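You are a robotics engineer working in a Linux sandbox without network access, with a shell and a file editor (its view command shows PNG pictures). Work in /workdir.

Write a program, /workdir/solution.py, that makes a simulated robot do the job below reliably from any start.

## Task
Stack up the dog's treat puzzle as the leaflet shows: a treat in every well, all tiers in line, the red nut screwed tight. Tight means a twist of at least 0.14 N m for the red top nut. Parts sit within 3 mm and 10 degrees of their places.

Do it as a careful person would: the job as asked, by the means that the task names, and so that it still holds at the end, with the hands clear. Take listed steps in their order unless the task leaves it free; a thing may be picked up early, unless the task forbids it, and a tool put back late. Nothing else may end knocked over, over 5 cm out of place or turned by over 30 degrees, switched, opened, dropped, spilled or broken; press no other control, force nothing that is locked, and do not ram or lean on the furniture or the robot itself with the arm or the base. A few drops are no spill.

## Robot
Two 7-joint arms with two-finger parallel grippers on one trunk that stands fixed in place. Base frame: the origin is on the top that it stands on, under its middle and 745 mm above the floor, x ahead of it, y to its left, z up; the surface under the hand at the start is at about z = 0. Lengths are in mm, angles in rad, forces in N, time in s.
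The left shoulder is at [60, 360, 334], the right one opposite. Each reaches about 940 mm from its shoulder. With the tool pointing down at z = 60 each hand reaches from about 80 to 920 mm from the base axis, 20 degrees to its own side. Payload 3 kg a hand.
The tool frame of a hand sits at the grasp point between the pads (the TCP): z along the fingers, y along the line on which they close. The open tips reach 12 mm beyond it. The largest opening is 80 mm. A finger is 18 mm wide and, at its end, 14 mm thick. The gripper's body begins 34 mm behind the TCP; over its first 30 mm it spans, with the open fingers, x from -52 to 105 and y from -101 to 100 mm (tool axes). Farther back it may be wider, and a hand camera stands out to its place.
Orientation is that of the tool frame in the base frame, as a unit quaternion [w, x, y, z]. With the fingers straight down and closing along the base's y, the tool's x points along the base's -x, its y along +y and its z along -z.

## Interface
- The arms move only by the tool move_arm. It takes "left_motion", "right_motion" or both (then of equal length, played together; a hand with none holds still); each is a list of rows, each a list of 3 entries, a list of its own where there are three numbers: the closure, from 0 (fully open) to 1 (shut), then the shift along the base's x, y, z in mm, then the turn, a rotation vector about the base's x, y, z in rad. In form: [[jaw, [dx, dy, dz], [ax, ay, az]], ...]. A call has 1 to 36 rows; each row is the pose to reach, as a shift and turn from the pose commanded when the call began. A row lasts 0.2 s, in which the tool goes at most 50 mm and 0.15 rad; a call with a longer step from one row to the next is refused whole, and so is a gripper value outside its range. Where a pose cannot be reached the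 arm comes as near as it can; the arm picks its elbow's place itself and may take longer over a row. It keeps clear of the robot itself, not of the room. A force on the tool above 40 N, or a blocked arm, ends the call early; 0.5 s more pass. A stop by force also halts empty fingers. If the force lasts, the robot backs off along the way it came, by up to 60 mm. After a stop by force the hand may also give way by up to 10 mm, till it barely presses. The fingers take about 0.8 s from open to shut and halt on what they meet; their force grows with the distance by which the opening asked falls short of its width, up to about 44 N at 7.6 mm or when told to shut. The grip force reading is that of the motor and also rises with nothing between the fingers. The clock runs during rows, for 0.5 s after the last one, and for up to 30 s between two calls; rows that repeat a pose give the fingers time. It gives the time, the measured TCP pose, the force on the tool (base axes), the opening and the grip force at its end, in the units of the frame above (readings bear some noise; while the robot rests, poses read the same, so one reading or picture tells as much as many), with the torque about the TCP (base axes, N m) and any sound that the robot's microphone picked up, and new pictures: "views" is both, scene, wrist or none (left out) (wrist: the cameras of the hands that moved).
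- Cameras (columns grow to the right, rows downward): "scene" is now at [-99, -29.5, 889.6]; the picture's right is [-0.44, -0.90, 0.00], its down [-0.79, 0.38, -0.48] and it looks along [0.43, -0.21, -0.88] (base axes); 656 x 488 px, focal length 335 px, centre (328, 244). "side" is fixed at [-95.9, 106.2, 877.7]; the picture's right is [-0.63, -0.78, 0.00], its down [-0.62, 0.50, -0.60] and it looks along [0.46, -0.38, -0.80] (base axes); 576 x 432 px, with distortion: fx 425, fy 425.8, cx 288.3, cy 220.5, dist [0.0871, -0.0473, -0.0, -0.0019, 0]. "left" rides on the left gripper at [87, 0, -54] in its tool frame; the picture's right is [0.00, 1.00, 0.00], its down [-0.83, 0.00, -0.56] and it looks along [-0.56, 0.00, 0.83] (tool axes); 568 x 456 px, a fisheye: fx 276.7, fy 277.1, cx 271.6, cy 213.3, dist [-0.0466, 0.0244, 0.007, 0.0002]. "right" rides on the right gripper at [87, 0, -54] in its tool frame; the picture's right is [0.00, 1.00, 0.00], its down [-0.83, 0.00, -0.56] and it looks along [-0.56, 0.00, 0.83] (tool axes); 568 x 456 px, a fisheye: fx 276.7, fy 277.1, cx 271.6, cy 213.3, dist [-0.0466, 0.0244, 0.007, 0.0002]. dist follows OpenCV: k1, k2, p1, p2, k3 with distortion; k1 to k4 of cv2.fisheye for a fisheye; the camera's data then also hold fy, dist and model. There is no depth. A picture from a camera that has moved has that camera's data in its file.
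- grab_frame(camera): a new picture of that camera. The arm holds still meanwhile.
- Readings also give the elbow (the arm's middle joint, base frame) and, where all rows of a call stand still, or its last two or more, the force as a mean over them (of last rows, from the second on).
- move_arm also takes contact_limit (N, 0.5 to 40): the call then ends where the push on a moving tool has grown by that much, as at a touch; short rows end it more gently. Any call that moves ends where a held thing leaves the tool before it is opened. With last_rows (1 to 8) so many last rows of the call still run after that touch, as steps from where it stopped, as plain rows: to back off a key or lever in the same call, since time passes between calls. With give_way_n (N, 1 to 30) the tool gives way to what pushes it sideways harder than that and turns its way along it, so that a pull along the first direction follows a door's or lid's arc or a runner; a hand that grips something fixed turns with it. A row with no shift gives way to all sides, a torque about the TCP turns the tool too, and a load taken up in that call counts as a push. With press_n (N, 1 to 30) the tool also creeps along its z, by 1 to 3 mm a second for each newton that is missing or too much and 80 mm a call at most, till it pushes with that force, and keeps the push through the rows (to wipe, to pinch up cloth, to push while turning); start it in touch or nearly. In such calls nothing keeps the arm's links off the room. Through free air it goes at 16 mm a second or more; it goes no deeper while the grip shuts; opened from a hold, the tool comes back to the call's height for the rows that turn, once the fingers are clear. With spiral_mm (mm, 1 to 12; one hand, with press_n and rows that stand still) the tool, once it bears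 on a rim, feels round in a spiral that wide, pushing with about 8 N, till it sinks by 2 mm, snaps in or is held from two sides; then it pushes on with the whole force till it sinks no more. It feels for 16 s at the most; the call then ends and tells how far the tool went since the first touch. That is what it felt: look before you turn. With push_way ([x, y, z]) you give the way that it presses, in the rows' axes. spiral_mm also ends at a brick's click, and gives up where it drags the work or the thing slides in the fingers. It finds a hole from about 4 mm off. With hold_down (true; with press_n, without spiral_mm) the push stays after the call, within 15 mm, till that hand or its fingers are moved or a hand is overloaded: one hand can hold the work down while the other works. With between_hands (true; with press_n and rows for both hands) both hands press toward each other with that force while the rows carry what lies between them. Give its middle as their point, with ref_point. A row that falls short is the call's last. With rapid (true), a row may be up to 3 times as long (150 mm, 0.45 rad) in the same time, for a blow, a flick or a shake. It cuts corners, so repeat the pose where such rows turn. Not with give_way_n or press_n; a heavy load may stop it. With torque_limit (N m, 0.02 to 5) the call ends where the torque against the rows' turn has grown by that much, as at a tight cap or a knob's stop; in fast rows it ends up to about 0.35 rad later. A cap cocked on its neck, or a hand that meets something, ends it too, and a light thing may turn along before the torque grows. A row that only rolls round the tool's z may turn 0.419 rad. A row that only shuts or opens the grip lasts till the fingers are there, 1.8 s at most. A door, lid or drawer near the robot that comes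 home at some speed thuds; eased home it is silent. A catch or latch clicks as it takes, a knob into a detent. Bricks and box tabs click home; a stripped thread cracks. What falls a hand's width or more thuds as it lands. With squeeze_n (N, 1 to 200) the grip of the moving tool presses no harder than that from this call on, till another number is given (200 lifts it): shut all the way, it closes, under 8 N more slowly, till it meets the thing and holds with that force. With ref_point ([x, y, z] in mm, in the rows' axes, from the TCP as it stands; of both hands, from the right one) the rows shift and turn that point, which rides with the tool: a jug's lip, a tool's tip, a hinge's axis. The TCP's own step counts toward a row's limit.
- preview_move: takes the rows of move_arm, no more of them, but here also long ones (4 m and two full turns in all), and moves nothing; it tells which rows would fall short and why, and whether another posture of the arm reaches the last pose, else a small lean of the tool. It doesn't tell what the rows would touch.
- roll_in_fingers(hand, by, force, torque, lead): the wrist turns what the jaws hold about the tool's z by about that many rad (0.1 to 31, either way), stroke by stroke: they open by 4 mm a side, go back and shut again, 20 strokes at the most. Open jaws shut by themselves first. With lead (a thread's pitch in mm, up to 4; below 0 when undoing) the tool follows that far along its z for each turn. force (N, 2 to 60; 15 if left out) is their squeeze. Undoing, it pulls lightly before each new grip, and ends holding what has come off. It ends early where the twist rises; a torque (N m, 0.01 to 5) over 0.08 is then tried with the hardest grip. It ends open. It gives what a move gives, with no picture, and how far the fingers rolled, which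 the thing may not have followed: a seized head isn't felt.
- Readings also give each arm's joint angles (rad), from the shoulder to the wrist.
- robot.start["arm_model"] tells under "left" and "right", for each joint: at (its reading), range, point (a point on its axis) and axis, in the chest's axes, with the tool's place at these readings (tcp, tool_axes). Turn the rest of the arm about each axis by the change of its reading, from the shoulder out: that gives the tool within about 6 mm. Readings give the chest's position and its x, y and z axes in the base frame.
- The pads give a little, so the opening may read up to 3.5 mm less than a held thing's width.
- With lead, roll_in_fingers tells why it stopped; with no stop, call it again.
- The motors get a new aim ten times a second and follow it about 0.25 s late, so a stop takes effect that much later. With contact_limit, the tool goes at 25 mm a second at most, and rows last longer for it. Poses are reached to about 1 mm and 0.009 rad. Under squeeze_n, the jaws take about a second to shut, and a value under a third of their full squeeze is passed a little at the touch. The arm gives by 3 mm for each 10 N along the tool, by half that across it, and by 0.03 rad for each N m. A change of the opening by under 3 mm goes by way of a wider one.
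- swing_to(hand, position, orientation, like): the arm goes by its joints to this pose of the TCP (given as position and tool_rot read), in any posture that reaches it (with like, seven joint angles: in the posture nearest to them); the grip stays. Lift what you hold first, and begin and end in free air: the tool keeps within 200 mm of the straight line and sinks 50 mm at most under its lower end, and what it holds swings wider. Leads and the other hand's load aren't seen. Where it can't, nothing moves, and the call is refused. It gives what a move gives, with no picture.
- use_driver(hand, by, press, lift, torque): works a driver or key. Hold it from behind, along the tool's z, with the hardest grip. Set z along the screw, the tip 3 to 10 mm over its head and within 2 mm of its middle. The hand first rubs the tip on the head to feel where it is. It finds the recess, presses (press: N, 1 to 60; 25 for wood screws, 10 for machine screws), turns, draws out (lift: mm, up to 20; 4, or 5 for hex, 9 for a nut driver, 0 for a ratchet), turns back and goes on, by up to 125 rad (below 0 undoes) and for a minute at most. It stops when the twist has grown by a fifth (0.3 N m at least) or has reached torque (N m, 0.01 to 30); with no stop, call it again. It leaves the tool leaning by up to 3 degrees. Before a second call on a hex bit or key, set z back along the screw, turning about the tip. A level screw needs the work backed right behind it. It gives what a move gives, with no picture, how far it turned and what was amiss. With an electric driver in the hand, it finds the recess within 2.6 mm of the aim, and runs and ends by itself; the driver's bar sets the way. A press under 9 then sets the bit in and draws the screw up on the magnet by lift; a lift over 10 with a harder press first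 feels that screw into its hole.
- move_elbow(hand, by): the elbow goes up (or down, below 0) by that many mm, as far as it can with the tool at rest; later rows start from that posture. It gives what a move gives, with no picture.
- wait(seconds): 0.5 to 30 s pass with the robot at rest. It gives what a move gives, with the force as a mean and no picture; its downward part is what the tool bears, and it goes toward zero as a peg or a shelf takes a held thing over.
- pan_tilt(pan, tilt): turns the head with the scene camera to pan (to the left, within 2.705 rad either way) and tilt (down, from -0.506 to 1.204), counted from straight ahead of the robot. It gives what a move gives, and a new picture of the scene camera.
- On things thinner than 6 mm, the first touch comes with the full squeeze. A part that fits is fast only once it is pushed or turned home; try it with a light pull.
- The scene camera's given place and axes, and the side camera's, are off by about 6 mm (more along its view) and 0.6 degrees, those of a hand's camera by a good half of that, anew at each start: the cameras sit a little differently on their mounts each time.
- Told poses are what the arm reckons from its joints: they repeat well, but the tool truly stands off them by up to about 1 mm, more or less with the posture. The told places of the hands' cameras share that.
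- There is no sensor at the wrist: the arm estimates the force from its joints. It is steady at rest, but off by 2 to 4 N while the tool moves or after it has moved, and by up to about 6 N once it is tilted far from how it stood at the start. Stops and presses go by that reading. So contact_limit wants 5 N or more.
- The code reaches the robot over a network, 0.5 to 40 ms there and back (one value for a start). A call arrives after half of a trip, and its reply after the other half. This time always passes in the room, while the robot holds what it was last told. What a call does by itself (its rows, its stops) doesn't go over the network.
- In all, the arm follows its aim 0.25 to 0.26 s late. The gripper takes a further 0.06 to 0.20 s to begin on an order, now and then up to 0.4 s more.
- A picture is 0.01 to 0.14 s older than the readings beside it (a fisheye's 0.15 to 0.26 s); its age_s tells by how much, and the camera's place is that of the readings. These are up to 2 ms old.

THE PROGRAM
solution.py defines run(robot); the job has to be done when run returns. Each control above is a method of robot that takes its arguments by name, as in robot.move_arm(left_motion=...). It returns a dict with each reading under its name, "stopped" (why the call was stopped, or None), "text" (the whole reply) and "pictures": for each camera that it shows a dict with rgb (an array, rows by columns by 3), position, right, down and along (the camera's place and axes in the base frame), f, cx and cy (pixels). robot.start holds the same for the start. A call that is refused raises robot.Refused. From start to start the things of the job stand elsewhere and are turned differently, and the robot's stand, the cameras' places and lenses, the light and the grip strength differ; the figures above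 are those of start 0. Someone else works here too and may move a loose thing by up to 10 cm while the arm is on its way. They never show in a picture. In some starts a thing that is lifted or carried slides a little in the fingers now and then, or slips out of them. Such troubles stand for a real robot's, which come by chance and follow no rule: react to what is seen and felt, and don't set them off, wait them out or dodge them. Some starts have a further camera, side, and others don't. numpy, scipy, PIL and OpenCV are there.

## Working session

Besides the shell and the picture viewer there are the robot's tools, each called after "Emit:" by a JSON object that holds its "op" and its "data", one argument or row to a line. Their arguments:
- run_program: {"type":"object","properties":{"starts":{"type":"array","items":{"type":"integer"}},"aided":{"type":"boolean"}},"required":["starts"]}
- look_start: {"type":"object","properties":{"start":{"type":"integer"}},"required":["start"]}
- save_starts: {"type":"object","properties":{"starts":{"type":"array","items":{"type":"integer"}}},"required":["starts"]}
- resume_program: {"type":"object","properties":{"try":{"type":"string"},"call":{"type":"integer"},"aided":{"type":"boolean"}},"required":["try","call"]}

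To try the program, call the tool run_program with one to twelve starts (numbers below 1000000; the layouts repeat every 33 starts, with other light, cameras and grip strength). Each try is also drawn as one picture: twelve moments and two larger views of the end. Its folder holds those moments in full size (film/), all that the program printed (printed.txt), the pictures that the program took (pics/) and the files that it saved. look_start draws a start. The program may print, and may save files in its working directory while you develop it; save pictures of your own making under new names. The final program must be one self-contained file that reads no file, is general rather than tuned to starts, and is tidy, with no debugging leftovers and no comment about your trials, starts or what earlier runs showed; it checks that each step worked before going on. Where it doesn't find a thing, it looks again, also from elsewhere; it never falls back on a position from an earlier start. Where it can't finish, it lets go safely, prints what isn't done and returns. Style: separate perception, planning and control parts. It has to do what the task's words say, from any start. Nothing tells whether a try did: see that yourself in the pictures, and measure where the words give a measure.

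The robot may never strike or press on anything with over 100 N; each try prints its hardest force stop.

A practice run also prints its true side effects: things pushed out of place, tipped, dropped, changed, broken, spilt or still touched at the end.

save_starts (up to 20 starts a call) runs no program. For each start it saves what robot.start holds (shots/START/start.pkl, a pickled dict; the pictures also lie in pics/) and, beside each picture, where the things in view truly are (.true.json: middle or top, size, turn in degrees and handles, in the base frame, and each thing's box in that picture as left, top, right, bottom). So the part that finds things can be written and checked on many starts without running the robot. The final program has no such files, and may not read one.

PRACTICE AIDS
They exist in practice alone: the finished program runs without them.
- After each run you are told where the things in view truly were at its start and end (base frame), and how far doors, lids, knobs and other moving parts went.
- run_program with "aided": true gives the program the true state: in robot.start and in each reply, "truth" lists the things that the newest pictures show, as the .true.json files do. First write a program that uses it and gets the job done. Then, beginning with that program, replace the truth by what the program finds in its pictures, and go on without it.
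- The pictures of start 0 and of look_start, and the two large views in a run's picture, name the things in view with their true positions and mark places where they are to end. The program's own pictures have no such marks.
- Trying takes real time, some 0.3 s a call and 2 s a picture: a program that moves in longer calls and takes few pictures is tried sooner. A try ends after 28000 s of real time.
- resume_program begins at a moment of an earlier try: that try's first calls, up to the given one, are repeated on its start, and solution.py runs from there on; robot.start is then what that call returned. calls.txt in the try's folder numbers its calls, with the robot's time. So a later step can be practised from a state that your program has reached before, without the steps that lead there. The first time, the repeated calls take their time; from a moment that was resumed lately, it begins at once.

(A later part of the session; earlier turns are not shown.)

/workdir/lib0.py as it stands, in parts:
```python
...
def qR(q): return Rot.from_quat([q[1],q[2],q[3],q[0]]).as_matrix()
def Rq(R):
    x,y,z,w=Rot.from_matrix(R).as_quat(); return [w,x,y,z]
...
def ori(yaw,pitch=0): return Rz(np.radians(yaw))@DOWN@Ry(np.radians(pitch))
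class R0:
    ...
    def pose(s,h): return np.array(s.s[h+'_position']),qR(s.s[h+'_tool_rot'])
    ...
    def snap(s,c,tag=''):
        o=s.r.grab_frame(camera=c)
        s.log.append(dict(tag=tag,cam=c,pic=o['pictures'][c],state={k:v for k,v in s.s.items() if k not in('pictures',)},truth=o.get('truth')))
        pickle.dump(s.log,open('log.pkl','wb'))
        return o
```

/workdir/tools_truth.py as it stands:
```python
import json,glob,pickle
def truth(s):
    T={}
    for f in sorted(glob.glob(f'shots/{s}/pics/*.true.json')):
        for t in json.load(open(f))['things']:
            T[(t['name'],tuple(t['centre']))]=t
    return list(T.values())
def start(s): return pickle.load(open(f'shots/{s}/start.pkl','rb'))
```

Emit:
{"op": "run_program", "data": {
  "starts": [0],
  "aided": true
}}

```text
start 0: the program ran to its end; ended at 20 s after 31 calls; force stops 0; side effects: none; picture: runs/004_start0/film.png
truly, at the start (base frame, mm): teal puzzle tier middle [665.0, -424.0, 19.0], turned -49.0 degrees; orange puzzle tier middle [318.0, -71.0, 21.0], turned -135.0 degrees; purple puzzle tier middle [255.0, -7.0, 21.0], turned -135.0 degrees; yellow puzzle cover middle [544.0, -247.0, 17.0], turned 130.0 degrees; round dog treat middle [109.0, -230.0, 8.0], turned 94.0 degrees; round dog treat middle [204.0, -180.0, 18.0], turned -38.0 degrees; round dog treat middle [329.0, -431.0, 8.0], turned -3.0 degrees; round dog treat middle [549.0, -537.0, 8.0], turned -50.0 degrees; round dog treat middle [98.0, -61.0, 8.0], turned -103.0 degrees; round dog treat middle [520.0, -353.0, 18.0], turned -95.0 degrees; round dog treat middle [203.0, 71.0, 8.0], turned -164.0 degrees; round dog treat middle [386.0, -509.0, 8.0], turned 159.0 degrees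; red top nut middle [417.0, -137.0, 21.0], turned -88.0 degrees; puzzle leaflet middle [639.0, -68.0, 133.0], turned -45.0 degrees; puzzle base middle [357.0, -265.0, 74.0], turned -45.0 degrees; white toy board middle [400.0, -223.0, 5.0], turned -45.0 degrees
truly, at the end (base frame, mm): teal puzzle tier middle [665.0, -424.0, 19.0], turned -49.0 degrees; orange puzzle tier middle [318.0, -71.0, 21.0], turned -135.0 degrees; purple puzzle tier middle [255.0, -7.0, 21.0], turned -135.0 degrees; yellow puzzle cover middle [544.0, -247.0, 17.0], turned 130.0 degrees; round dog treat middle [109.0, -230.0, 8.0], turned 94.0 degrees; round dog treat middle [204.0, -180.0, 18.0], turned -38.0 degrees; round dog treat middle [329.0, -431.0, 8.0], turned -3.0 degrees; round dog treat middle [549.0, -537.0, 8.0], turned -50.0 degrees; round dog treat middle [98.0, -61.0, 8.0], turned -103.0 degrees; round dog treat middle [520.0, -353.0, 18.0], turned -95.0 degrees; round dog treat middle [203.0, 71.0, 8.0], turned -164.0 degrees; round dog treat middle [386.0, -509.0, 8.0], turned 159.0 degrees; red top nut middle [417.0, -137.0, 21.0], turned -88.0 degrees; white toy board middle [400.0, -223.0, 5.0], turned -45.0 degrees; puzzle base middle [357.0, -265.0, 74.0], turned -45.0 degrees; puzzle leaflet middle [639.0, -68.0, 133.0], turned -45.0 degrees
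eft_opening: 79.9
left_gripper_force: 0.0
left_joint angles: [0.607, -0.41, 0.04, 2.32, 0.017, 1.229, 0.641]
left_elbow: [17.0, 386.0, 656.9]
right_position: [406.2, -507.5, 290.1]
right_tool_rot: [-0.001, -0.001, 1.0, 0.0]
right_wrist_force: [0.0, 0.1, -0.1]
right_moment: [0.05, 0.02, -0.02]
right_opening: 79.9
right_gripper_force: 0.2
right_joint angles: [-0.429, -0.478, 0.024, 2.667, 0.014, 0.955, -0.415]
right_elbow: [-4.9, -328.0, 652.1]
left joints allow a turn about the tool's z of: [5.236, -1.571]
chest position: [-0.2, 0.1, 334.0]
chest axes: [[1.0, 0.0002, 0.0], [-0.0002, 1.0, 0.0], [0.0, 0.0, 1.0]]
head pan, tilt: [-0.45, 1.073]
dict_keys(['stopped', 'text', 'taken', 'truth', 'pictures']) taken
right go [ 420 -330  260] err [-0.3  0.3 -0.6] [-0.002 -0.006 -0.005] None F [0.2, 0.5, -0.3] open 79.9 t 3.6
right go [ 331.1 -239.1  167.9] err [-0.3 -0.2  0.4] [-0.003 -0.001  0.001] None F [0.2, 0.5, 0.3] open 79.9 t 4.9
right go [ 289.3 -197.3  132.5] err [-0.3 -0.9  0.6] [ 0.001 -0.    -0.003] None F [-0.5, -0.8, 0.2] open 79.9 t 6.3
right go [ 302.1 -319.9  123.8] err [-10.5 110.6   7.8] [-0.002  0.009 -1.419] None F [-0.5, 0.3, -0.2] open 79.9 t 7.4
right go [ 351.  -271.   176.6] err [-55.9  61.2 -42.3] [ 0.031 -0.537 -1.326] None F [-0.7, -0.6, 0.6] open 79.9 t 8.2
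right go [ 387.5 -137.    97.6] err [-9.5 -7.5  3.7] [-0.004 -0.015 -0.056] None F [-1.2, -0.8, -0.1] open 79.9 t 9.7
right go [ 420 -250  220] err [ -39.6   98.8 -111.5] [-0.011 -0.177 -0.055] None F [-0.9, 0.0, -0.2] open 79.9 t 10.4
right go [ 524.8 -227.8   89.6] err [-144.4   76.6   18.9] [0.029 0.081 0.729] None F [-0.8, -0.1, -0.1] open 79.9 t 11.1
right go [ 519.  -352.    67.3] err [-137.4  199.9   41. ] [0.029 0.081 0.729] None F [-1.1, 0.5, 0.0] open 79.9 t 11.8
right go [ 649.9 -408.9   91.7] err [-268.3  256.9   16.6] [-0.007 -0.     0.729] None F [-1.2, 0.4, 0.0] open 79.9 t 12.6
right go [ 450 -330  300] err [ -68.4  178.  -191.7] [-0.016 -0.352 -0.054] None F [-1.1, 0.2, 0.0] open 79.9 t 13.3
left go [450 -50 330] err [ 0.  -0.7  0. ] [0.004 0.002 0.   ] None F [-1.1, 0.4, 1.1] open 79.9 t 14.6
right go [ 430 -330  300] err [ -48.4  177.9 -191.7] [ 0.664 -0.712 -1.509] None F [-1.4, 0.2, 0.4] open 79.9 t 15.3
left go [450 -50 330] err [-0.1 -0.2  0.4] [ 0.001  0.004 -0.   ] None F [-0.4, -3.5, 0.2] open 79.9 t 18.2
left go [450 -50 330] err [-0.1  0.2 -0.7] [-0.001 -0.004 -0.   ] None F [0.4, -0.8, 1.2] open 0.0 t 19.5
left grip 1 0.0 31.6 [0.3, -0.8, 1.5] None t 20.2
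```

```bash
cd /workdir; ls runs/004_start0 runs/004_start0/*/ | head -70; head -c 1200 runs/004_start0/calls.txt; python3 -c "
import pickle
L=pickle.load(open('runs/004_start0/log.pkl','rb'))
for i in (3,4,5,6): 
    t=L[i]['state']['text'].split('\n'); print(i,[l for l in t if not l.startswith(('left_','chest','head'))])
print(L[4]['state'].keys())
"
```

```text
runs/004_start0:
calls.txt
film
film.png
log.pkl
pics
printed.txt
solution.py

runs/004_start0/film/:
00_0s.png
01_2s.png
02_2s.png
03_7s.png
04_7s.png
05_13s.png
06_13s.png
07_18s.png
08_18s.png
09_20s.png
10_20s.png
11_20s.png

runs/004_start0/pics/:
000_left.json
000_left.png
000_right.json
000_right.png
000_scene.json
000_scene.png
000_side.json
000_side.png
002_scene.json
002_scene.png
005_right.json
005_right.png
007_right.json
007_right.png
010_right.json
010_right.png
012_right.json
012_right.png
014_right.json
014_right.png
017_right.json
017_right.png
019_right.json
019_right.png
022_right.json
022_right.png
026_right.json
026_right.png
029_right.json
029_right.png
032_right.json
032_right.png
033_left.json
033_left.png
034_scene.json
034_scene.png
1 1.9 s move_arm
2 1.9 s grab_frame
3 3.6 s move_arm
4 4.9 s move_arm
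5 4.9 s grab_frame
6 6.3 s move_arm
7 6.4 s grab_frame
8 7.4 s move_arm
9 7.4 s grab_frame
10 8.2 s move_arm
11 8.2 s grab_frame
12 9.7 s move_arm
13 9.7 s grab_frame
14 10.4 s move_arm
15 11.1 s move_arm
16 11.1 s grab_frame
17 11.8 s move_arm
18 11.9 s grab_frame
19 12.6 s move_arm
20 12.6 s grab_frame
21 13.3 s move_arm
22 14.6 s move_arm
23 15.3 s move_arm
24 15.3 s grab_frame
25 18.2 s move_arm
26 18.3 s grab_frame
27 19.5 s move_arm
28 20.2 s move_arm
29 20.2 s grab_frame
30 20.2 s grab_frame
31 20.2 s grab_frame
3 ['clock: 7.4', 'right_position: [291.6, -209.3, 131.6]', 'right_tool_rot: [0.242, 0.301, 0.919, -0.08]', 'right_wrist_force: [-0.5, 0.3, -0.2]', 'right_moment: [0.07, -0.09, -0.05]', 'right_opening: 79.9', 'right_gripper_force: 0.0', 'right_joint angles: [-0.07, -1.541, 1.826, 3.032, 1.471, 1.121, 0.761]', 'right_elbow: [-249.9, -258.0, 322.9]', 'right hand out of reach, approached as far as the arm can: row 2 (row 2: joint 4 at its end (1 is at the shoulder); short by 9.0 mm and 0.122 rad)', "right joints allow a turn about the tool's z of: [1.222, -4.363]"]
4 ['clock: 8.2', 'right_position: [295.1, -209.8, 134.3]', 'right_tool_rot: [0.233, 0.273, 0.93, -0.081]', 'right_wrist_force: [-0.7, -0.6, 0.6]', 'right_moment: [0.09, -0.07, -0.09]', 'right_opening: 79.9', 'right_gripper_force: 0.0', 'right_joint angles: [-0.044, -1.719, 1.861, 3.032, 1.557, 1.3, 0.658]', 'right_elbow: [-244.9, -268.0, 264.2]', 'right hand out of reach, approached as far as the arm can: row 1 (row 1: joint 2, 4 at its end (1 is at the shoulder); short by 5.0 mm and 0.07 rad)', "right joints allow a turn about the tool's z of: [1.396, -4.189]"]
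5 ['clock: 9.7', 'right_position: [378.0, -144.5, 101.3]', 'right_tool_rot: [0.181, 0.027, 0.983, -0.007]', 'right_wrist_force: [-1.2, -0.8, -0.1]', 'right_moment: [0.1, -0.17, -0.13]', 'right_opening: 79.9', 'right_gripper_force: 0.1', 'right_joint angles: [-0.527, -1.691, 1.819, 2.78, 1.887, 1.236, -0.129]', 'right_elbow: [-168.8, -134.0, 276.1]', "right hand out of reach, approached as far as the arm can: row 5 (row 5: the arm would meet the robot's body; short by 12.0 mm and 0.052 rad)", "right joints allow a turn about the tool's z of: [0.0, -3.491]"]
6 ['clock: 11.1', 'right_position: [380.4, -151.2, 108.5]', 'right_tool_rot: [0.175, 0.027, 0.984, -0.008]', 'right_wrist_force: [-0.8, -0.1, -0.1]', 'right_moment: [0.03, -0.07, -0.18]', 'right_opening: 79.9', 'right_gripper_force: 0.1', 'right_joint angles: [-0.539, -1.723, 1.794, 2.791, 1.876, 1.288, -0.145]', 'right_elbow: [-163.9, -132.0, 268.0]', "right hand out of reach, approached as far as the arm can: row 1 (row 1: the arm would meet the robot's body; short by 27.0 mm and 0.122 rad)", "right joints allow a turn about the tool's z of: [0.0, -3.491]"]
dict_keys(['stopped', 'text', 'clock', 'left_position', 'left_tool_rot', 'left_wrist_force', 'left_moment', 'left_opening', 'left_gripper_force', 'left_joint angles', 'left_elbow', 'right_position', 'right_tool_rot', 'right_wrist_force', 'right_moment', 'right_opening', 'right_gripper_force', 'right_joint angles', 'right_elbow', 'right hand out of reach, approached as far as the arm can', "right joints allow a turn about the tool's z of", 'chest position', 'chest axes', 'head pan, tilt', 'truth'])
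```

View /workdir/runs/004_start0/film.png

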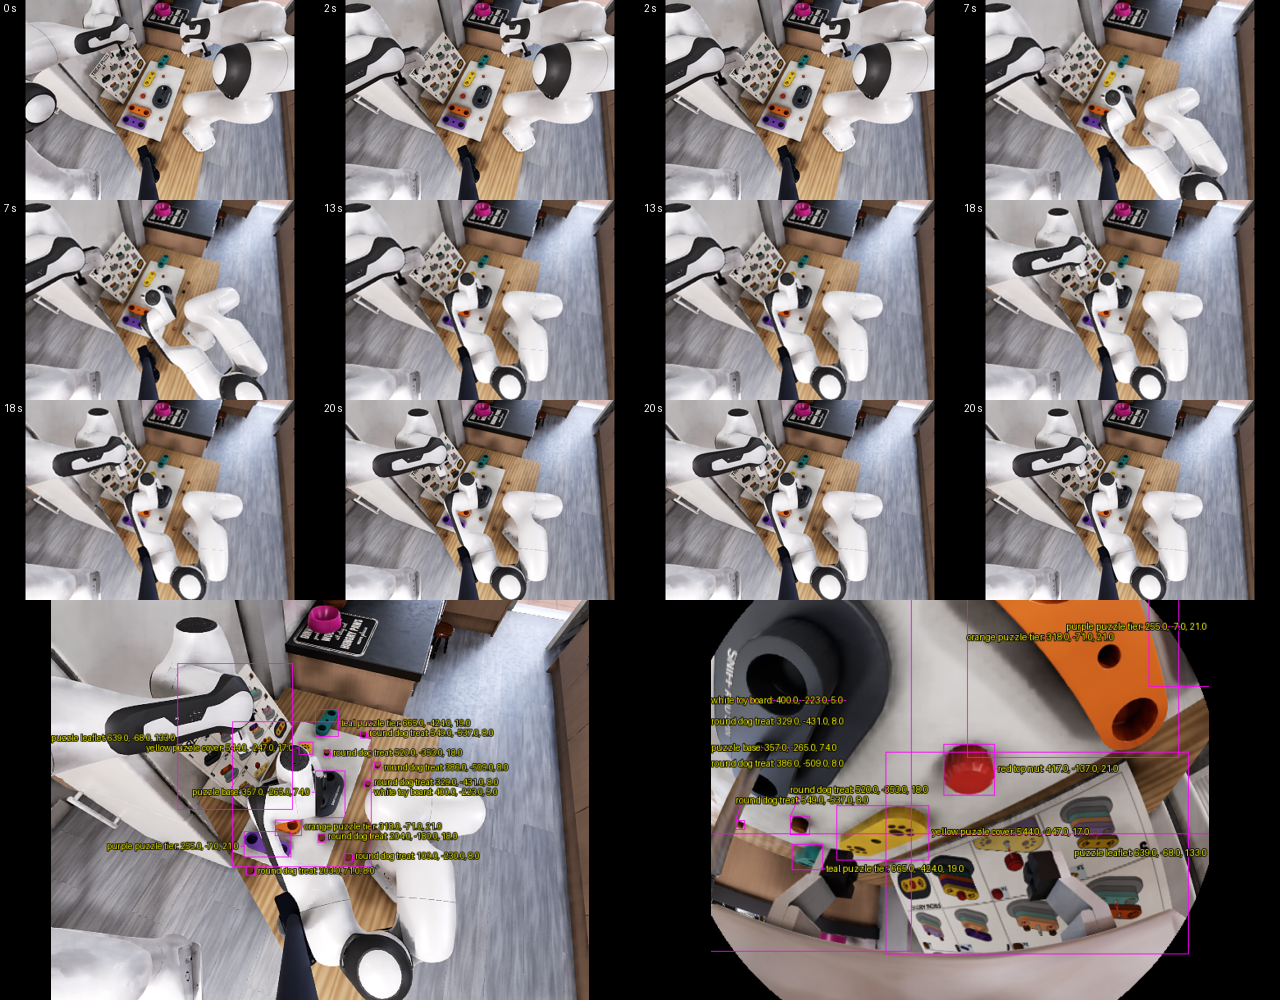

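```bash
cd /workdir; cat > mont.py <<'E'
import cv2,sys,numpy as np
def mont(ims,out,cols=3,scale=1):
    ims=[cv2.resize(i,None,fx=scale,fy=scale,interpolation=cv2.INTER_CUBIC if scale>1 else cv2.INTER_AREA) if scale!=1 else i for i in ims]
    h=max(i.shape[0] for i in ims); w=max(i.shape[1] for i in ims)
    rows=(len(ims)+cols-1)//cols; M=np.zeros((rows*h,cols*w,3),np.uint8)
    for k,i in enumerate(ims): M[k//cols*h:k//cols*h+i.shape[0],k%cols*w:k%cols*w+i.shape[1]]=i
    cv2.imwrite(out,M)
if __name__=='__main__':
    mont([cv2.imread(f) for f in sys.argv[4:]],sys.argv[1],int(sys.argv[2]),float(sys.argv[3]))
E
P=runs/004_start0/pics; python3 mont.py v/a.png 2 1.4 $P/005_right.png $P/007_right.png $P/014_right.png $P/033_left.png
```

```text
(no output)
```

View /workdir/v/a.png

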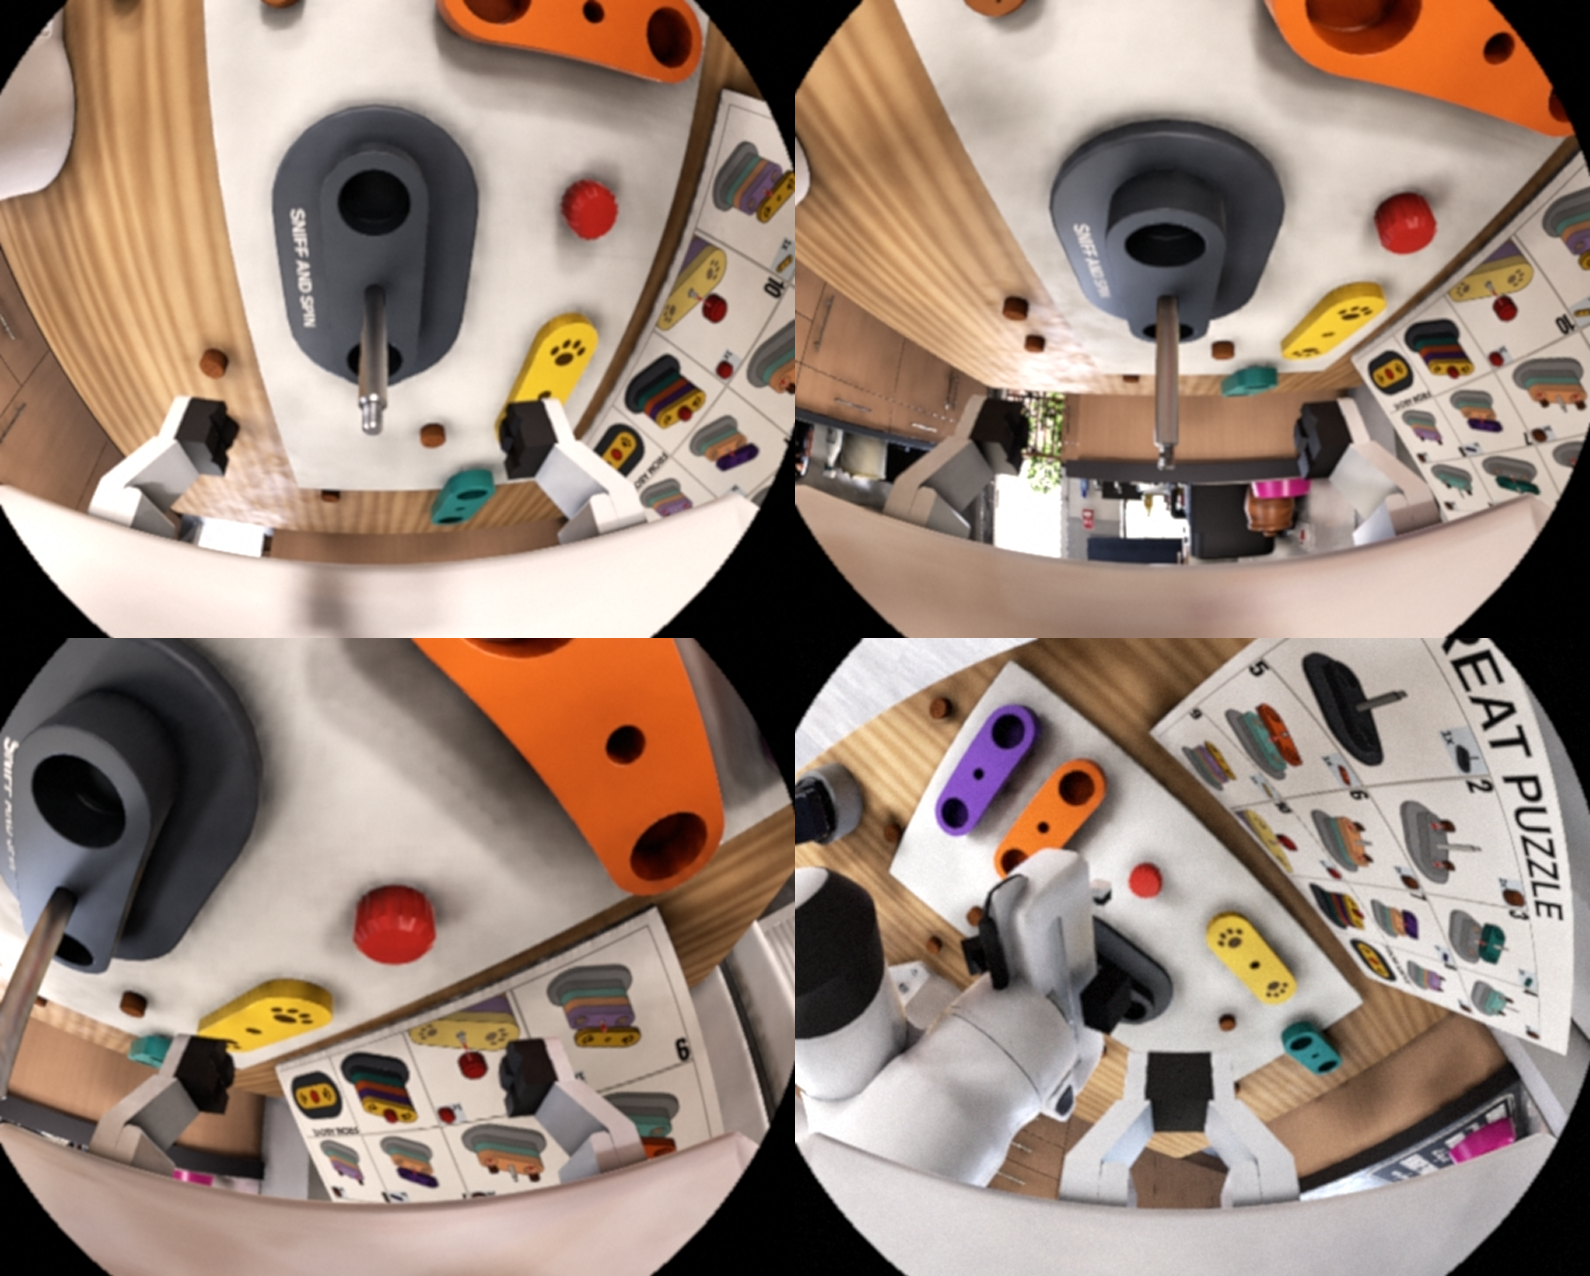

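```bash
cd /workdir; cat > kin0.py <<'E'
import numpy as np
from scipy.spatial.transform import Rotation as Rot
def skew(a): return np.array([[0,-a[2],a[1]],[a[2],0,-a[0]],[-a[1],a[0],0]])
def unit(v): return v/np.maximum(np.linalg.norm(v,axis=-1,keepdims=True),1e-12)
def dot(a,b): return (a*b).sum(-1)
class Chain:
    def __init__(s,start,h):
        m=start['arm_model'][h]; C=np.array(start['chest axes']).T; o=np.array(start['chest position'])
        s.at=np.array(m['at']); s.lo,s.hi=np.array(m['range']).T
        s.pt=np.array(m['point'])@C.T+o; s.ax=unit(np.array(m['axis'])@C.T)
        s.tcp=C@m['tcp']+o; s.R=Rot.from_matrix(C@np.array(m['tool_axes']).T).as_matrix()
        s.K=np.array([skew(a) for a in s.ax]); s.K2=s.K@s.K
    def fk(s,q):
        d=np.atleast_2d(q)-s.at; N=len(d)
        R=np.tile(np.eye(3),(N,1,1)); t=np.zeros((N,3)); P=np.empty((N,7,3)); A=np.empty((N,7,3))
        for i in range(7):
            P[:,i]=R@s.pt[i]+t; A[:,i]=R@s.ax[i]
            R=R@(np.eye(3)+np.sin(d[:,i,None,None])*s.K[i]+(1-np.cos(d[:,i,None,None]))*s.K2[i])
            t=P[:,i]-R@s.pt[i]
        return R@s.tcp+t,R@s.R,P,A
E
python3 -c "
from kin0 import *
from lib0 import *
from tools_truth import *
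np.set_printoptions(precision=3,suppress=True,linewidth=150)
L=pickle.load(open('runs/004_start0/log.pkl','rb'))
for h in ('left','right'):
    c=Chain(start(0),h)
    for l in L[::2]:
        st=l['state']; p,R,P,A=c.fk(st[h+'_joint angles'])
        print(h,p[0]-st[h+'_position'],Rot.from_matrix(R[0]@qR(st[h+'_tool_rot']).T).as_rotvec(),P[0,3]-st[h+'_elbow'])
    p,R,P,A=c.fk(np.zeros(7)); print(p,R[0],np.hstack([P[0],A[0]]),sep='\n')
"
```

```text
left [ 0.48   0.444 -0.125] [0.001 0.    0.003] [-0.4    0.036 -0.243]
left [-0.109  0.018 -0.289] [0.    0.001 0.001] [ 0.13  -0.332 -0.143]
left [-0.109 -0.082 -0.289] [0.    0.001 0.001] [ 0.13  -0.332 -0.143]
left [-0.109  0.018 -0.289] [0.    0.001 0.001] [ 0.13  -0.332 -0.143]
left [-0.109 -0.082 -0.289] [0.    0.001 0.001] [ 0.13  -0.332 -0.143]
left [-0.248 -0.02   0.292] [ 0.001 -0.002 -0.   ] [-0.4    0.664 -0.316]
left [ 0.495  0.751 -0.195] [0.001 0.001 0.002] [-0.25   0.104 -0.022]
[[ -28.193  360.025 1240.96 ]]
[[ 1. -0.  0.]
 [ 0.  1.  0.]
 [-0. -0.  1.]]
[[  59.828  360.012  334.       0.       0.      -1.   ]
 [  59.828  360.012  334.      -0.       1.       0.   ]
 [  59.838  360.046  650.046   -0.      -0.      -1.   ]
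 [ 142.331  360.047  649.986   -0.       1.      -0.   ]
 [  59.832  360.    1033.934   -0.       0.      -1.   ]
 [  59.832  360.    1033.934   -0.       1.       0.   ]
 [ -28.228  360.025 1140.96    -0.      -0.      -1.   ]]
right [-0.406 -0.482 -0.129] [ 0.001 -0.    -0.003] [ 0.096 -0.154  0.493]
right [-0.42  -0.292 -0.589] [-0.001  0.002 -0.001] [-0.369 -0.189  0.003]
right [-0.124 -0.494 -0.095] [-0.    -0.001  0.   ] [-0.479  0.467 -0.27 ]
right [ 0.01  -0.32   0.047] [ 0.    -0.001 -0.001] [-0.64  -0.1   -0.024]
right [ 0.013 -0.4   -0.043] [-0.002 -0.    -0.001] [-0.168  0.343 -0.024]
right [ 0.013 -0.4   -0.043] [-0.002 -0.    -0.001] [-0.168  0.343 -0.024]
right [ 0.013 -0.4   -0.043] [-0.002 -0.    -0.001] [-0.168  0.343 -0.024]
[[ -27.996 -360.052 1241.096]]
[[ 1. -0. -0.]
 [ 0.  1. -0.]
 [ 0.  0.  1.]]
[[  59.972 -359.988  334.       0.       0.       1.   ]
 [  59.972 -359.988  334.      -0.       1.       0.   ]
 [  59.989 -360.018  649.995   -0.      -0.       1.   ]
 [ 142.491 -359.928  650.072   -0.       1.       0.   ]
 [  60.023 -360.023 1034.081   -0.      -0.       1.   ]
 [  60.023 -360.023 1034.081   -0.       1.       0.   ]
 [ -28.019 -359.989 1141.096   -0.      -0.       1.   ]]
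```

```bash
cd /workdir; cat > kin1.py <<'E'
def rz(a):
    a=np.asarray(a,float); c,s,o,l=np.cos(a),np.sin(a),np.zeros_like(a),np.ones_like(a)
    return np.stack([c,-s,o,s,c,o,o,o,l],-1).reshape(a.shape+(3,3))
def ry(a):
    a=np.asarray(a,float); c,s,o,l=np.cos(a),np.sin(a),np.zeros_like(a),np.ones_like(a)
    return np.stack([c,o,s,o,l,o,-s,o,c],-1).reshape(a.shape+(3,3))
UP=np.array([82.5,0,316]);FORE=np.array([-82.5,0,384]);HAND=np.array([-88,0,207.])
class Kin:
    def __init__(s,start,h):
        m=start['arm_model'][h]; s.S=np.array(m['point'][0])+start['chest position']; s.lo,s.hi=np.array(m['range']).T
        g=np.sign(m['axis'][0][2]); s.sg=np.array([g,1,g,1,g,1,g])
    def fk(s,q):
        q=np.asarray(q)*s.sg
        R3=rz(q[...,0])@ry(q[...,1])@rz(q[...,2]); R4=R3@ry(q[...,3]); R6=R4@rz(q[...,4])@ry(q[...,5])
        E=s.S+R3@UP; W=E+R4@FORE
        return W+R6@HAND,R6@rz(q[...,6]),E,W
    def ik(s,p,R,n=120):
        q7=np.linspace(s.lo[6],s.hi[6],n)*s.sg[6]
        R6=R@rz(-q7); D=p-R6@HAND-s.S; a,b=np.linalg.norm(UP),np.linalg.norm(FORE)
        with np.errstate(invalid='ignore'):
            q4=np.arctan2(UP[0],UP[2])-np.arctan2(FORE[0],FORE[2])+np.arccos(((D*D).sum(-1)-a*a-b*b)/(2*a*b))
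            D4=ry(-q4)@UP+FORE; D6=np.einsum('nji,nj->ni',R6,D); out=[]
            for k in(1,-1):
                q6=-np.arctan2(D6[:,0],D6[:,2])+k*np.arccos(D4[:,2]/np.hypot(D6[:,0],D6[:,2]))
                v=np.einsum('nij,nj->ni',ry(q6),D6); q5=np.arctan2(D4[:,1],D4[:,0])-np.arctan2(v[:,1],v[:,0])
                R3=R6@ry(-q6)@rz(-q5)@ry(-q4)
                for j in(1,-1):
                    out.append(np.stack([np.arctan2(j*R3[:,1,2],j*R3[:,0,2]),j*np.arccos(R3[:,2,2]),np.arctan2(j*R3[:,2,1],-j*R3[:,2,0]),q4,q5,q6,q7],-1))
            q=np.concatenate(out)*s.sg; q=(q-s.lo+1e-9)%(2*np.pi)+s.lo-1e-9
            return q[(q<=s.hi+1e-9).all(1)]
    def margin(s,q): return np.minimum(q-s.lo,s.hi-q).min(-1)
class R1(R0):
    def __init__(s,robot,st0=None):
        R0.__init__(s,robot); s.k={h:Kin(st0 or robot.start,h) for h in('left','right')}
    def q(s,h): return np.array(s.s[h+'_joint angles'])
    def swing(s,h,p,R,near=None):
        k=s.k[h]; Q=k.ik(np.array(p,float),R)
        c=np.abs(Q[:,2])+np.abs(Q[:,4])*.5+1/(k.margin(Q)+.01)*.2 if near is None else np.linalg.norm(Q-near,axis=1)
        q=Q[np.argmin(c)]
        try: s.s=s.r.swing_to(hand=h,position=list(map(float,p)),orientation=list(map(float,Rq(R))),like=list(map(float,q)))
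        except s.r.Refused as e: print('REFUSED',e); return
        p1,R1=s.pose(h); print(h,'swing',np.round(p),np.round(q,2),np.round(s.q(h)-q,2),np.round(p1-p,1),s.s['stopped'],s.s['clock'])
E
cat lib0.py kin1.py > lib1.py
python3 -c "
from lib1 import *
from tools_truth import *
np.set_printoptions(precision=2,suppress=True,linewidth=150)
for h,p,R in(('right',[357,-265,60],ori(-45)),('right',[286,-336,60],ori(-45)),('left',[357,-265,60],ori(-45))):
  k=Kin(start(0),h); Q=k.ik(np.array(p),R,40); P,RR,E,W=k.fk(Q); print(h,len(Q),abs(P-p).max(),abs(RR-R).max()); print(np.hstack([Q,k.margin(Q)[:,None],E])[::2])
"
cat lib1.py > solution.py; cat >> solution.py <<'E'
def run(robot):
    r=R1(robot)
    def look(h,t,yaw,pitch,dist,tag):
        R=ori(yaw,pitch); al=R@np.array([-.562,0,.827]); cam=np.array(t)-al*dist
        r.swing(h,cam-R@np.array([87,0,-54]),R); r.snap(h,tag)
    r.swing('left',[400,-130,330],ori(0))
    r.swing('right',[480,-420,260],ori(90,-35)); r.snap('right','hand')
    r.swing('left',[400,-130,330],ori(-90)); r.snap('right','hand')
    r.swing('left',[400,-130,330],ori(90)); r.snap('right','hand')
    r.swing('left',[400,-130,330],ori(-45)); r.snap('right','hand')
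    r.swing('right',[560,-420,260],ori(0))
    look('right',[665,-424,25],-45,20,170,'teal')
    look('right',[544,-247,25],0,20,170,'cover')
    look('right',[520,-353,18],0,20,130,'treat')
    r.swing('right',[300,-700,300],ori(-45))
    r.swing('left',[357,-200,300],ori(-45))
    look('left',[357,-265,50],-45,20,230,'base')
    look('left',[357,-265,50],-135,10,220,'base')
    look('left',[357,-265,130],-90,-20,125,'base')
    look('left',[357,-265,130],-135,-20,125,'base')
    look('left',[357,-265,50],-135,30,220,'base')
    r.swing('left',[340,-120,200],ori(-45))
    look('left',[318,-71,32],-45,25,150,'orange')
    look('left',[318,-71,32],-135,0,150,'orange')
    look('left',[417,-137,25],-45,15,140,'nut')
    r.swing('left',[357,-200,300],ori(-45))
E
```

```text
right 45 5.684341886080801e-13 1.1035327681490297e-15
[[   1.11    0.55   -1.01    2.57   -2.06   -0.52   -3.21    0.06  212.45 -210.74  581.21]
 [   0.88    0.44   -0.74    2.51   -2.36   -0.42   -2.91    0.16  223.66 -250.58  594.53]
 [   0.67    0.39   -0.49    2.46   -2.63   -0.37   -2.62    0.2   231.17 -272.84  598.07]
 [   0.02    0.38    0.39    2.45    2.74   -0.36   -1.59    0.12  247.96 -324.49  598.64]
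 [  -0.17    0.41    0.64    2.49    2.47   -0.4    -1.3     0.18  253.54 -343.82  596.5 ]
 [  -0.39    0.49    0.9     2.54    2.18   -0.46   -1.01    0.11  263.52 -373.8   588.97]
 [   2.23    1.52   -1.33    2.84    1.79    1.45    0.17    0.2   -70.63  -60.64  330.95]
 [  -2.16   -0.48    2.27    2.54   -2.21   -0.46   -3.06    0.12  218.78 -234.3   590.16]
 [  -2.37   -0.41    2.53    2.48   -2.49   -0.39   -2.77    0.18  227.7  -262.9   596.83]
 [  -2.56   -0.38    2.78    2.44   -2.76   -0.36   -2.47    0.08  234.21 -281.29  598.73]
 [   2.63   -0.56   -2.11    2.57    2.03   -0.54   -0.86    0.04  272.88 -398.55  578.57]
 [   1.91    0.52   -1.24    2.84    1.36    0.51    0.17    0.2    74.14 -163.27  594.3 ]
 [   1.44    0.19   -0.89    2.91    0.89    0.19    0.46    0.13  137.61 -259.33  634.81]
 [   0.96    0.11   -0.51    2.95    0.48    0.11    0.76    0.09  153.18 -297.35  640.65]
 [   0.4     0.08   -0.07    2.97    0.07    0.09    1.05    0.07  161.52 -323.42  642.22]
 [  -0.17    0.09    0.38    2.96   -0.35    0.1     1.34    0.08  169.5  -348.14  641.42]
 [  -0.68    0.15    0.77    2.92   -0.77    0.15    1.64    0.11  178.68 -381.64  637.46]
 [  -1.13    0.34    1.13    2.86   -1.19    0.33    1.93    0.15  186.82 -454.65  619.65]
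 [  -1.48   -0.28    2.08    2.87    1.1     0.28    0.32    0.16  119.88 -227.21  626.28]
 [  -1.93   -0.14    2.44    2.93    0.69    0.14    0.61    0.11  147.14 -280.88  638.62]
 [  -2.46   -0.09    2.85    2.97    0.28    0.09    0.9     0.02  157.64 -311.08  641.76]
 [   2.46   -0.15   -2.37    2.92   -0.77    0.15    1.64    0.11  178.68 -381.64  637.46]
 [   2.01   -0.34   -2.01    2.86   -1.19    0.33    1.93    0.15  186.82 -454.65  619.65]]
right 31 3.410605131648481e-13 9.992007221626409e-16
[[   0.91    0.3    -1.1     2.87   -2.     -0.3    -3.65    0.    198.06 -301.7   624.13]
 [   0.7     0.26   -0.85    2.81   -2.26   -0.25   -3.35    0.23  201.08 -321.64  625.99]
 [   0.53    0.24   -0.62    2.76   -2.5    -0.23   -3.06    0.28  204.63 -331.23  625.35]
 [   0.37    0.23   -0.39    2.72   -2.74   -0.22   -2.77    0.12  207.49 -337.07  624.44]
 [  -0.08    0.23    0.28    2.71    2.86   -0.22   -1.89    0.    209.59 -348.95  624.06]
 [  -0.23    0.23    0.5     2.74    2.63   -0.23   -1.59    0.24  208.31 -354.16  624.86]
 [  -0.4     0.24    0.73    2.78    2.39   -0.24   -1.3     0.25  206.65 -361.93  625.76]
 [  -0.59    0.27    0.97    2.84    2.14   -0.27   -1.01    0.2   205.9  -375.47  625.73]
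 [  -0.82    0.37    1.21    2.91    1.85   -0.36   -0.71    0.13  211.94 -409.21  618.82]
 [  -2.34   -0.27    2.17    2.84   -2.13   -0.27   -3.5     0.15  199.34 -313.87  625.7 ]
 [  -2.53   -0.24    2.4     2.78   -2.38   -0.24   -3.21    0.25  202.9  -327.12  625.77]
 [  -2.7    -0.23    2.63    2.74   -2.62   -0.23   -2.91    0.17  206.18 -334.45  624.88]
 [  -2.85   -0.23    2.86    2.71   -2.85   -0.22   -2.62    0.    208.54 -339.3   624.07]
 [   2.74   -0.24   -2.41    2.78    2.39   -0.24   -1.3     0.12  206.65 -361.93  625.76]
 [   2.55   -0.27   -2.17    2.84    2.14   -0.27   -1.01    0.2   205.9  -375.47  625.73]
 [   2.32   -0.37   -1.93    2.91    1.85   -0.36   -0.71    0.13  211.94 -409.21  618.82]]
left 14 3.979039320256561e-13 6.954126604281784e-16
[[  1.79   1.05  -0.84   1.54   0.9    0.97  -0.12   0.67  54.59  52.03 442.57]
 [  1.37   0.83  -0.28   1.59   0.3    0.76   0.17   0.9  139.55  84.17 489.67]
 [  0.96   0.81   0.2    1.6   -0.21   0.75   0.46   0.91 210.82 117.55 492.44]
 [  0.54   0.98   0.72   1.56  -0.78   0.91   0.76   0.74 286.59 159.8  457.27]
 [ -1.35  -1.05   2.3    1.54   0.9    0.97  -0.12   0.56  54.59  52.03 442.57]
 [ -1.77  -0.83   2.86   1.59   0.3    0.76   0.17   0.   139.55  84.17 489.67]
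 [ -2.6   -0.98  -2.42   1.56  -0.78   0.91   0.76   0.26 286.59 159.8  457.27]]
```

Emit:
{"op": "run_program", "data": {
  "starts": [0],
  "aided": true
}}

```text
start 0: the program ran to its end; ended at 48 s after 36 calls; force stops 0; side effects: none; picture: runs/005_start0/film.png
truly, at the start (base frame, mm): teal puzzle tier middle [665.0, -424.0, 19.0], turned -49.0 degrees; orange puzzle tier middle [318.0, -71.0, 21.0], turned -135.0 degrees; purple puzzle tier middle [255.0, -7.0, 21.0], turned -135.0 degrees; yellow puzzle cover middle [544.0, -247.0, 17.0], turned 130.0 degrees; round dog treat middle [109.0, -230.0, 8.0], turned 94.0 degrees; round dog treat middle [204.0, -180.0, 18.0], turned -38.0 degrees; round dog treat middle [329.0, -431.0, 8.0], turned -3.0 degrees; round dog treat middle [549.0, -537.0, 8.0], turned -50.0 degrees; round dog treat middle [98.0, -61.0, 8.0], turned -103.0 degrees; round dog treat middle [520.0, -353.0, 18.0], turned -95.0 degrees; round dog treat middle [203.0, 71.0, 8.0], turned -164.0 degrees; round dog treat middle [386.0, -509.0, 8.0], turned 159.0 degrees; red top nut middle [417.0, -137.0, 21.0], turned -88.0 degrees; puzzle leaflet middle [639.0, -68.0, 133.0], turned -45.0 degrees; puzzle base middle [357.0, -265.0, 74.0], turned -45.0 degrees; white toy board middle [400.0, -223.0, 5.0], turned -45.0 degrees
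truly, at the end (base frame, mm): teal puzzle tier middle [665.0, -424.0, 19.0], turned -49.0 degrees; orange puzzle tier middle [318.0, -71.0, 21.0], turned -135.0 degrees; purple puzzle tier middle [255.0, -7.0, 21.0], turned -135.0 degrees; yellow puzzle cover middle [544.0, -247.0, 17.0], turned 130.0 degrees; round dog treat middle [109.0, -230.0, 8.0], turned 94.0 degrees; round dog treat middle [204.0, -180.0, 18.0], turned -38.0 degrees; round dog treat middle [329.0, -431.0, 8.0], turned -3.0 degrees; round dog treat middle [549.0, -537.0, 8.0], turned -50.0 degrees; round dog treat middle [98.0, -61.0, 8.0], turned -103.0 degrees; round dog treat middle [520.0, -353.0, 18.0], turned -95.0 degrees; round dog treat middle [203.0, 71.0, 8.0], turned -164.0 degrees; round dog treat middle [386.0, -509.0, 8.0], turned 159.0 degrees; red top nut middle [417.0, -137.0, 21.0], turned -88.0 degrees; puzzle base middle [357.0, -265.0, 74.0], turned -45.0 degrees; white toy board middle [400.0, -223.0, 5.0], turned -45.0 degrees; puzzle leaflet middle [639.0, -68.0, 133.0], turned -45.0 degrees
 0.  ] [-0.1 -0.2  0.3] None 7.5
left swing [ 400 -130  330] [-0.24  0.56  1.41  1.85 -0.59  1.25 -3.36] [-0.  0. -0. -0.  0.  0. -0.] [-0.1  0.2 -0.2] None 11.9
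left swing [ 400 -130  330] [ 0.78  0.15  0.19  1.89 -0.03  1.11  0.2 ] [-0.06  0.    0.06 -0.   -0.01  0.    0.01] [0.2 0.  0.2] None 17.4
right swing [ 560 -420  260] [-0.53 -0.04  0.4   2.32  0.02  0.87 -0.14] [ 0.03 -0.   -0.03  0.   -0.    0.    0.  ] [-0.1  0.6  0.2] None 21.1
right swing [ 680. -439.  109.] [-0.19  0.67  0.02  1.65  0.21  1.12  0.49] [ 0.01  0.   -0.01 -0.    0.    0.    0.  ] [ 0.4  0.2 -0.2] None 23.1
right swing [ 566. -247.  109.] [0.18 0.42 0.02 2.06 0.07 1.   0.15] [-0.01  0.    0.01  0.    0.   -0.   -0.  ] [-0.1 -0.1 -0.1] None 24.6
right swing [ 551. -353.   64.] [ 0.01  0.47 -0.    2.15  0.01  0.87  0.01] [ 0.   -0.   -0.    0.    0.01 -0.   -0.01] [ 0.2 -0.3  0.3] None 25.6
right swing [ 300 -700  300] [-1.   -0.36  0.04  2.54  0.02  0.96 -0.18] [-0.01 -0.    0.    0.    0.01 -0.   -0.01] [-0.5  0.  -0.1] None 28.1
left swing [ 357 -200  300] [ 1.09  0.29 -0.    1.77  0.    1.08  0.3 ] [-0.02  0.    0.03 -0.   -0.01  0.    0.  ] [-0.3 -0.1  0.6] None 29.3
left swing [ 362. -270.  192.] [1.08 0.87 0.03 1.07 0.08 1.54 0.3 ] [-0.02 -0.    0.04  0.   -0.02 -0.    0.01] [ 0.1  0.2 -0.1] None 31.1
left swing [ 367. -255.  182.] [ 1.12  0.62  0.03  1.56 -0.21  1.04 -1.1 ] [-0.03 -0.    0.03  0.   -0.02 -0.    0.01] [-0.1  0.1 -0.2] None 33.7
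left swing [ 357. -264.  182.] [ 1.09  0.49  0.03  1.89  0.31  0.47 -0.71] [-0.03  0.    0.03  0.   -0.02 -0.01  0.01] [ 0.2  0.2 -0.1] None 35.2
left swing [ 358. -264.  182.] [ 1.03  0.56  0.04  1.7   0.43  0.83 -1.58] [-0.03  0.    0.04  0.   -0.03 -0.01  0.02] [-0.6 -0.4 -0.3] None 37.1
REFUSED it found no way there; nothing moved
left swing [ 340 -120  200] [ 1.08  0.2  -0.04  2.18  0.01  0.76  0.25] [ 0.02 -0.   -0.02 -0.    0.01  0.   -0.01] [-0.4  0.1  0.2] None 40.3
left swing [341. -94.  94.] [0.97 0.54 0.02 1.92 0.08 1.11 0.15] [-0.02  0.    0.02  0.   -0.01 -0.    0.  ] [ 0.3 -0.4 -0.2] None 41.6
left swing [316. -73. 102.] [ 1.08  0.28 -0.04  2.39  0.03  0.47 -1.34] [-0.06 -0.    0.05  0.   -0.03 -0.    0.02] [ 0.5  0.1 -0.3] None 44.3
left swing [ 434. -154.   83.] [ 0.96  0.73 -0.03  1.62  0.07  1.06  0.1 ] [-0.02  0.    0.02  0.   -0.01 -0.    0.01] [ 0.2  0.1 -0.4] None 46.9
left swing [ 357 -200  300] [ 1.09  0.29 -0.    1.77  0.    1.08  0.3 ] [-0.03 -0.    0.03  0.   -0.01 -0.    0.01] [-0.7  0.   0.6] None 48.4
```

```bash
cd /workdir; head -8 runs/005_start0/printed.txt; cat > showlog.py <<'E'
import pickle,sys
from mont import mont
L=pickle.load(open(sys.argv[1]+'/log.pkl','rb'))
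idx=eval(sys.argv[2])
mont([L[i]['pic']['rgb'][...,::-1].copy() for i in idx],sys.argv[3],int(sys.argv[4]),float(sys.argv[5]))
E
python3 showlog.py runs/005_start0 'range(4)' v/a.png 2 1.3;  python3 showlog.py runs/005_start0 '[4,5,6,7,8,9,10,12,14]' v/b.png 3 1.1
```

```text
left swing [ 400 -130  330] [ 0.91  0.15  0.06  1.89 -0.01  1.11  0.97] [-0.01 -0.    0.01  0.   -0.   -0.    0.  ] [-0.4  0.4  0.2] None 1.5
right swing [ 480 -420  260] [-0.58 -0.15  0.22  2.44  0.65  1.18 -2.3 ] [ 0.05  0.   -0.05  0.   -0.   -0.01  0.  ] [ 0.3 -0.2  0.2] None 4.7
left swing [ 400 -130  330] [ 1.05  0.15 -0.09  1.89  0.02  1.11 -0.62] [-0.04 -0.    0.04 -0.   -0.01  0.    0.  ] [-0.1 -0.2  0.3] None 7.5
left swing [ 400 -130  330] [-0.24  0.56  1.41  1.85 -0.59  1.25 -3.36] [-0.  0. -0. -0.  0.  0. -0.] [-0.1  0.2 -0.2] None 11.9
left swing [ 400 -130  330] [ 0.78  0.15  0.19  1.89 -0.03  1.11  0.2 ] [-0.06  0.    0.06 -0.   -0.01  0.    0.01] [0.2 0.  0.2] None 17.4
right swing [ 560 -420  260] [-0.53 -0.04  0.4   2.32  0.02  0.87 -0.14] [ 0.03 -0.   -0.03  0.   -0.    0.    0.  ] [-0.1  0.6  0.2] None 21.1
right swing [ 680. -439.  109.] [-0.19  0.67  0.02  1.65  0.21  1.12  0.49] [ 0.01  0.   -0.01 -0.    0.    0.    0.  ] [ 0.4  0.2 -0.2] None 23.1
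right swing [ 566. -247.  109.] [0.18 0.42 0.02 2.06 0.07 1.   0.15] [-0.01  0.    0.01  0.    0.   -0.   -0.  ] [-0.1 -0.1 -0.1] None 24.6
```

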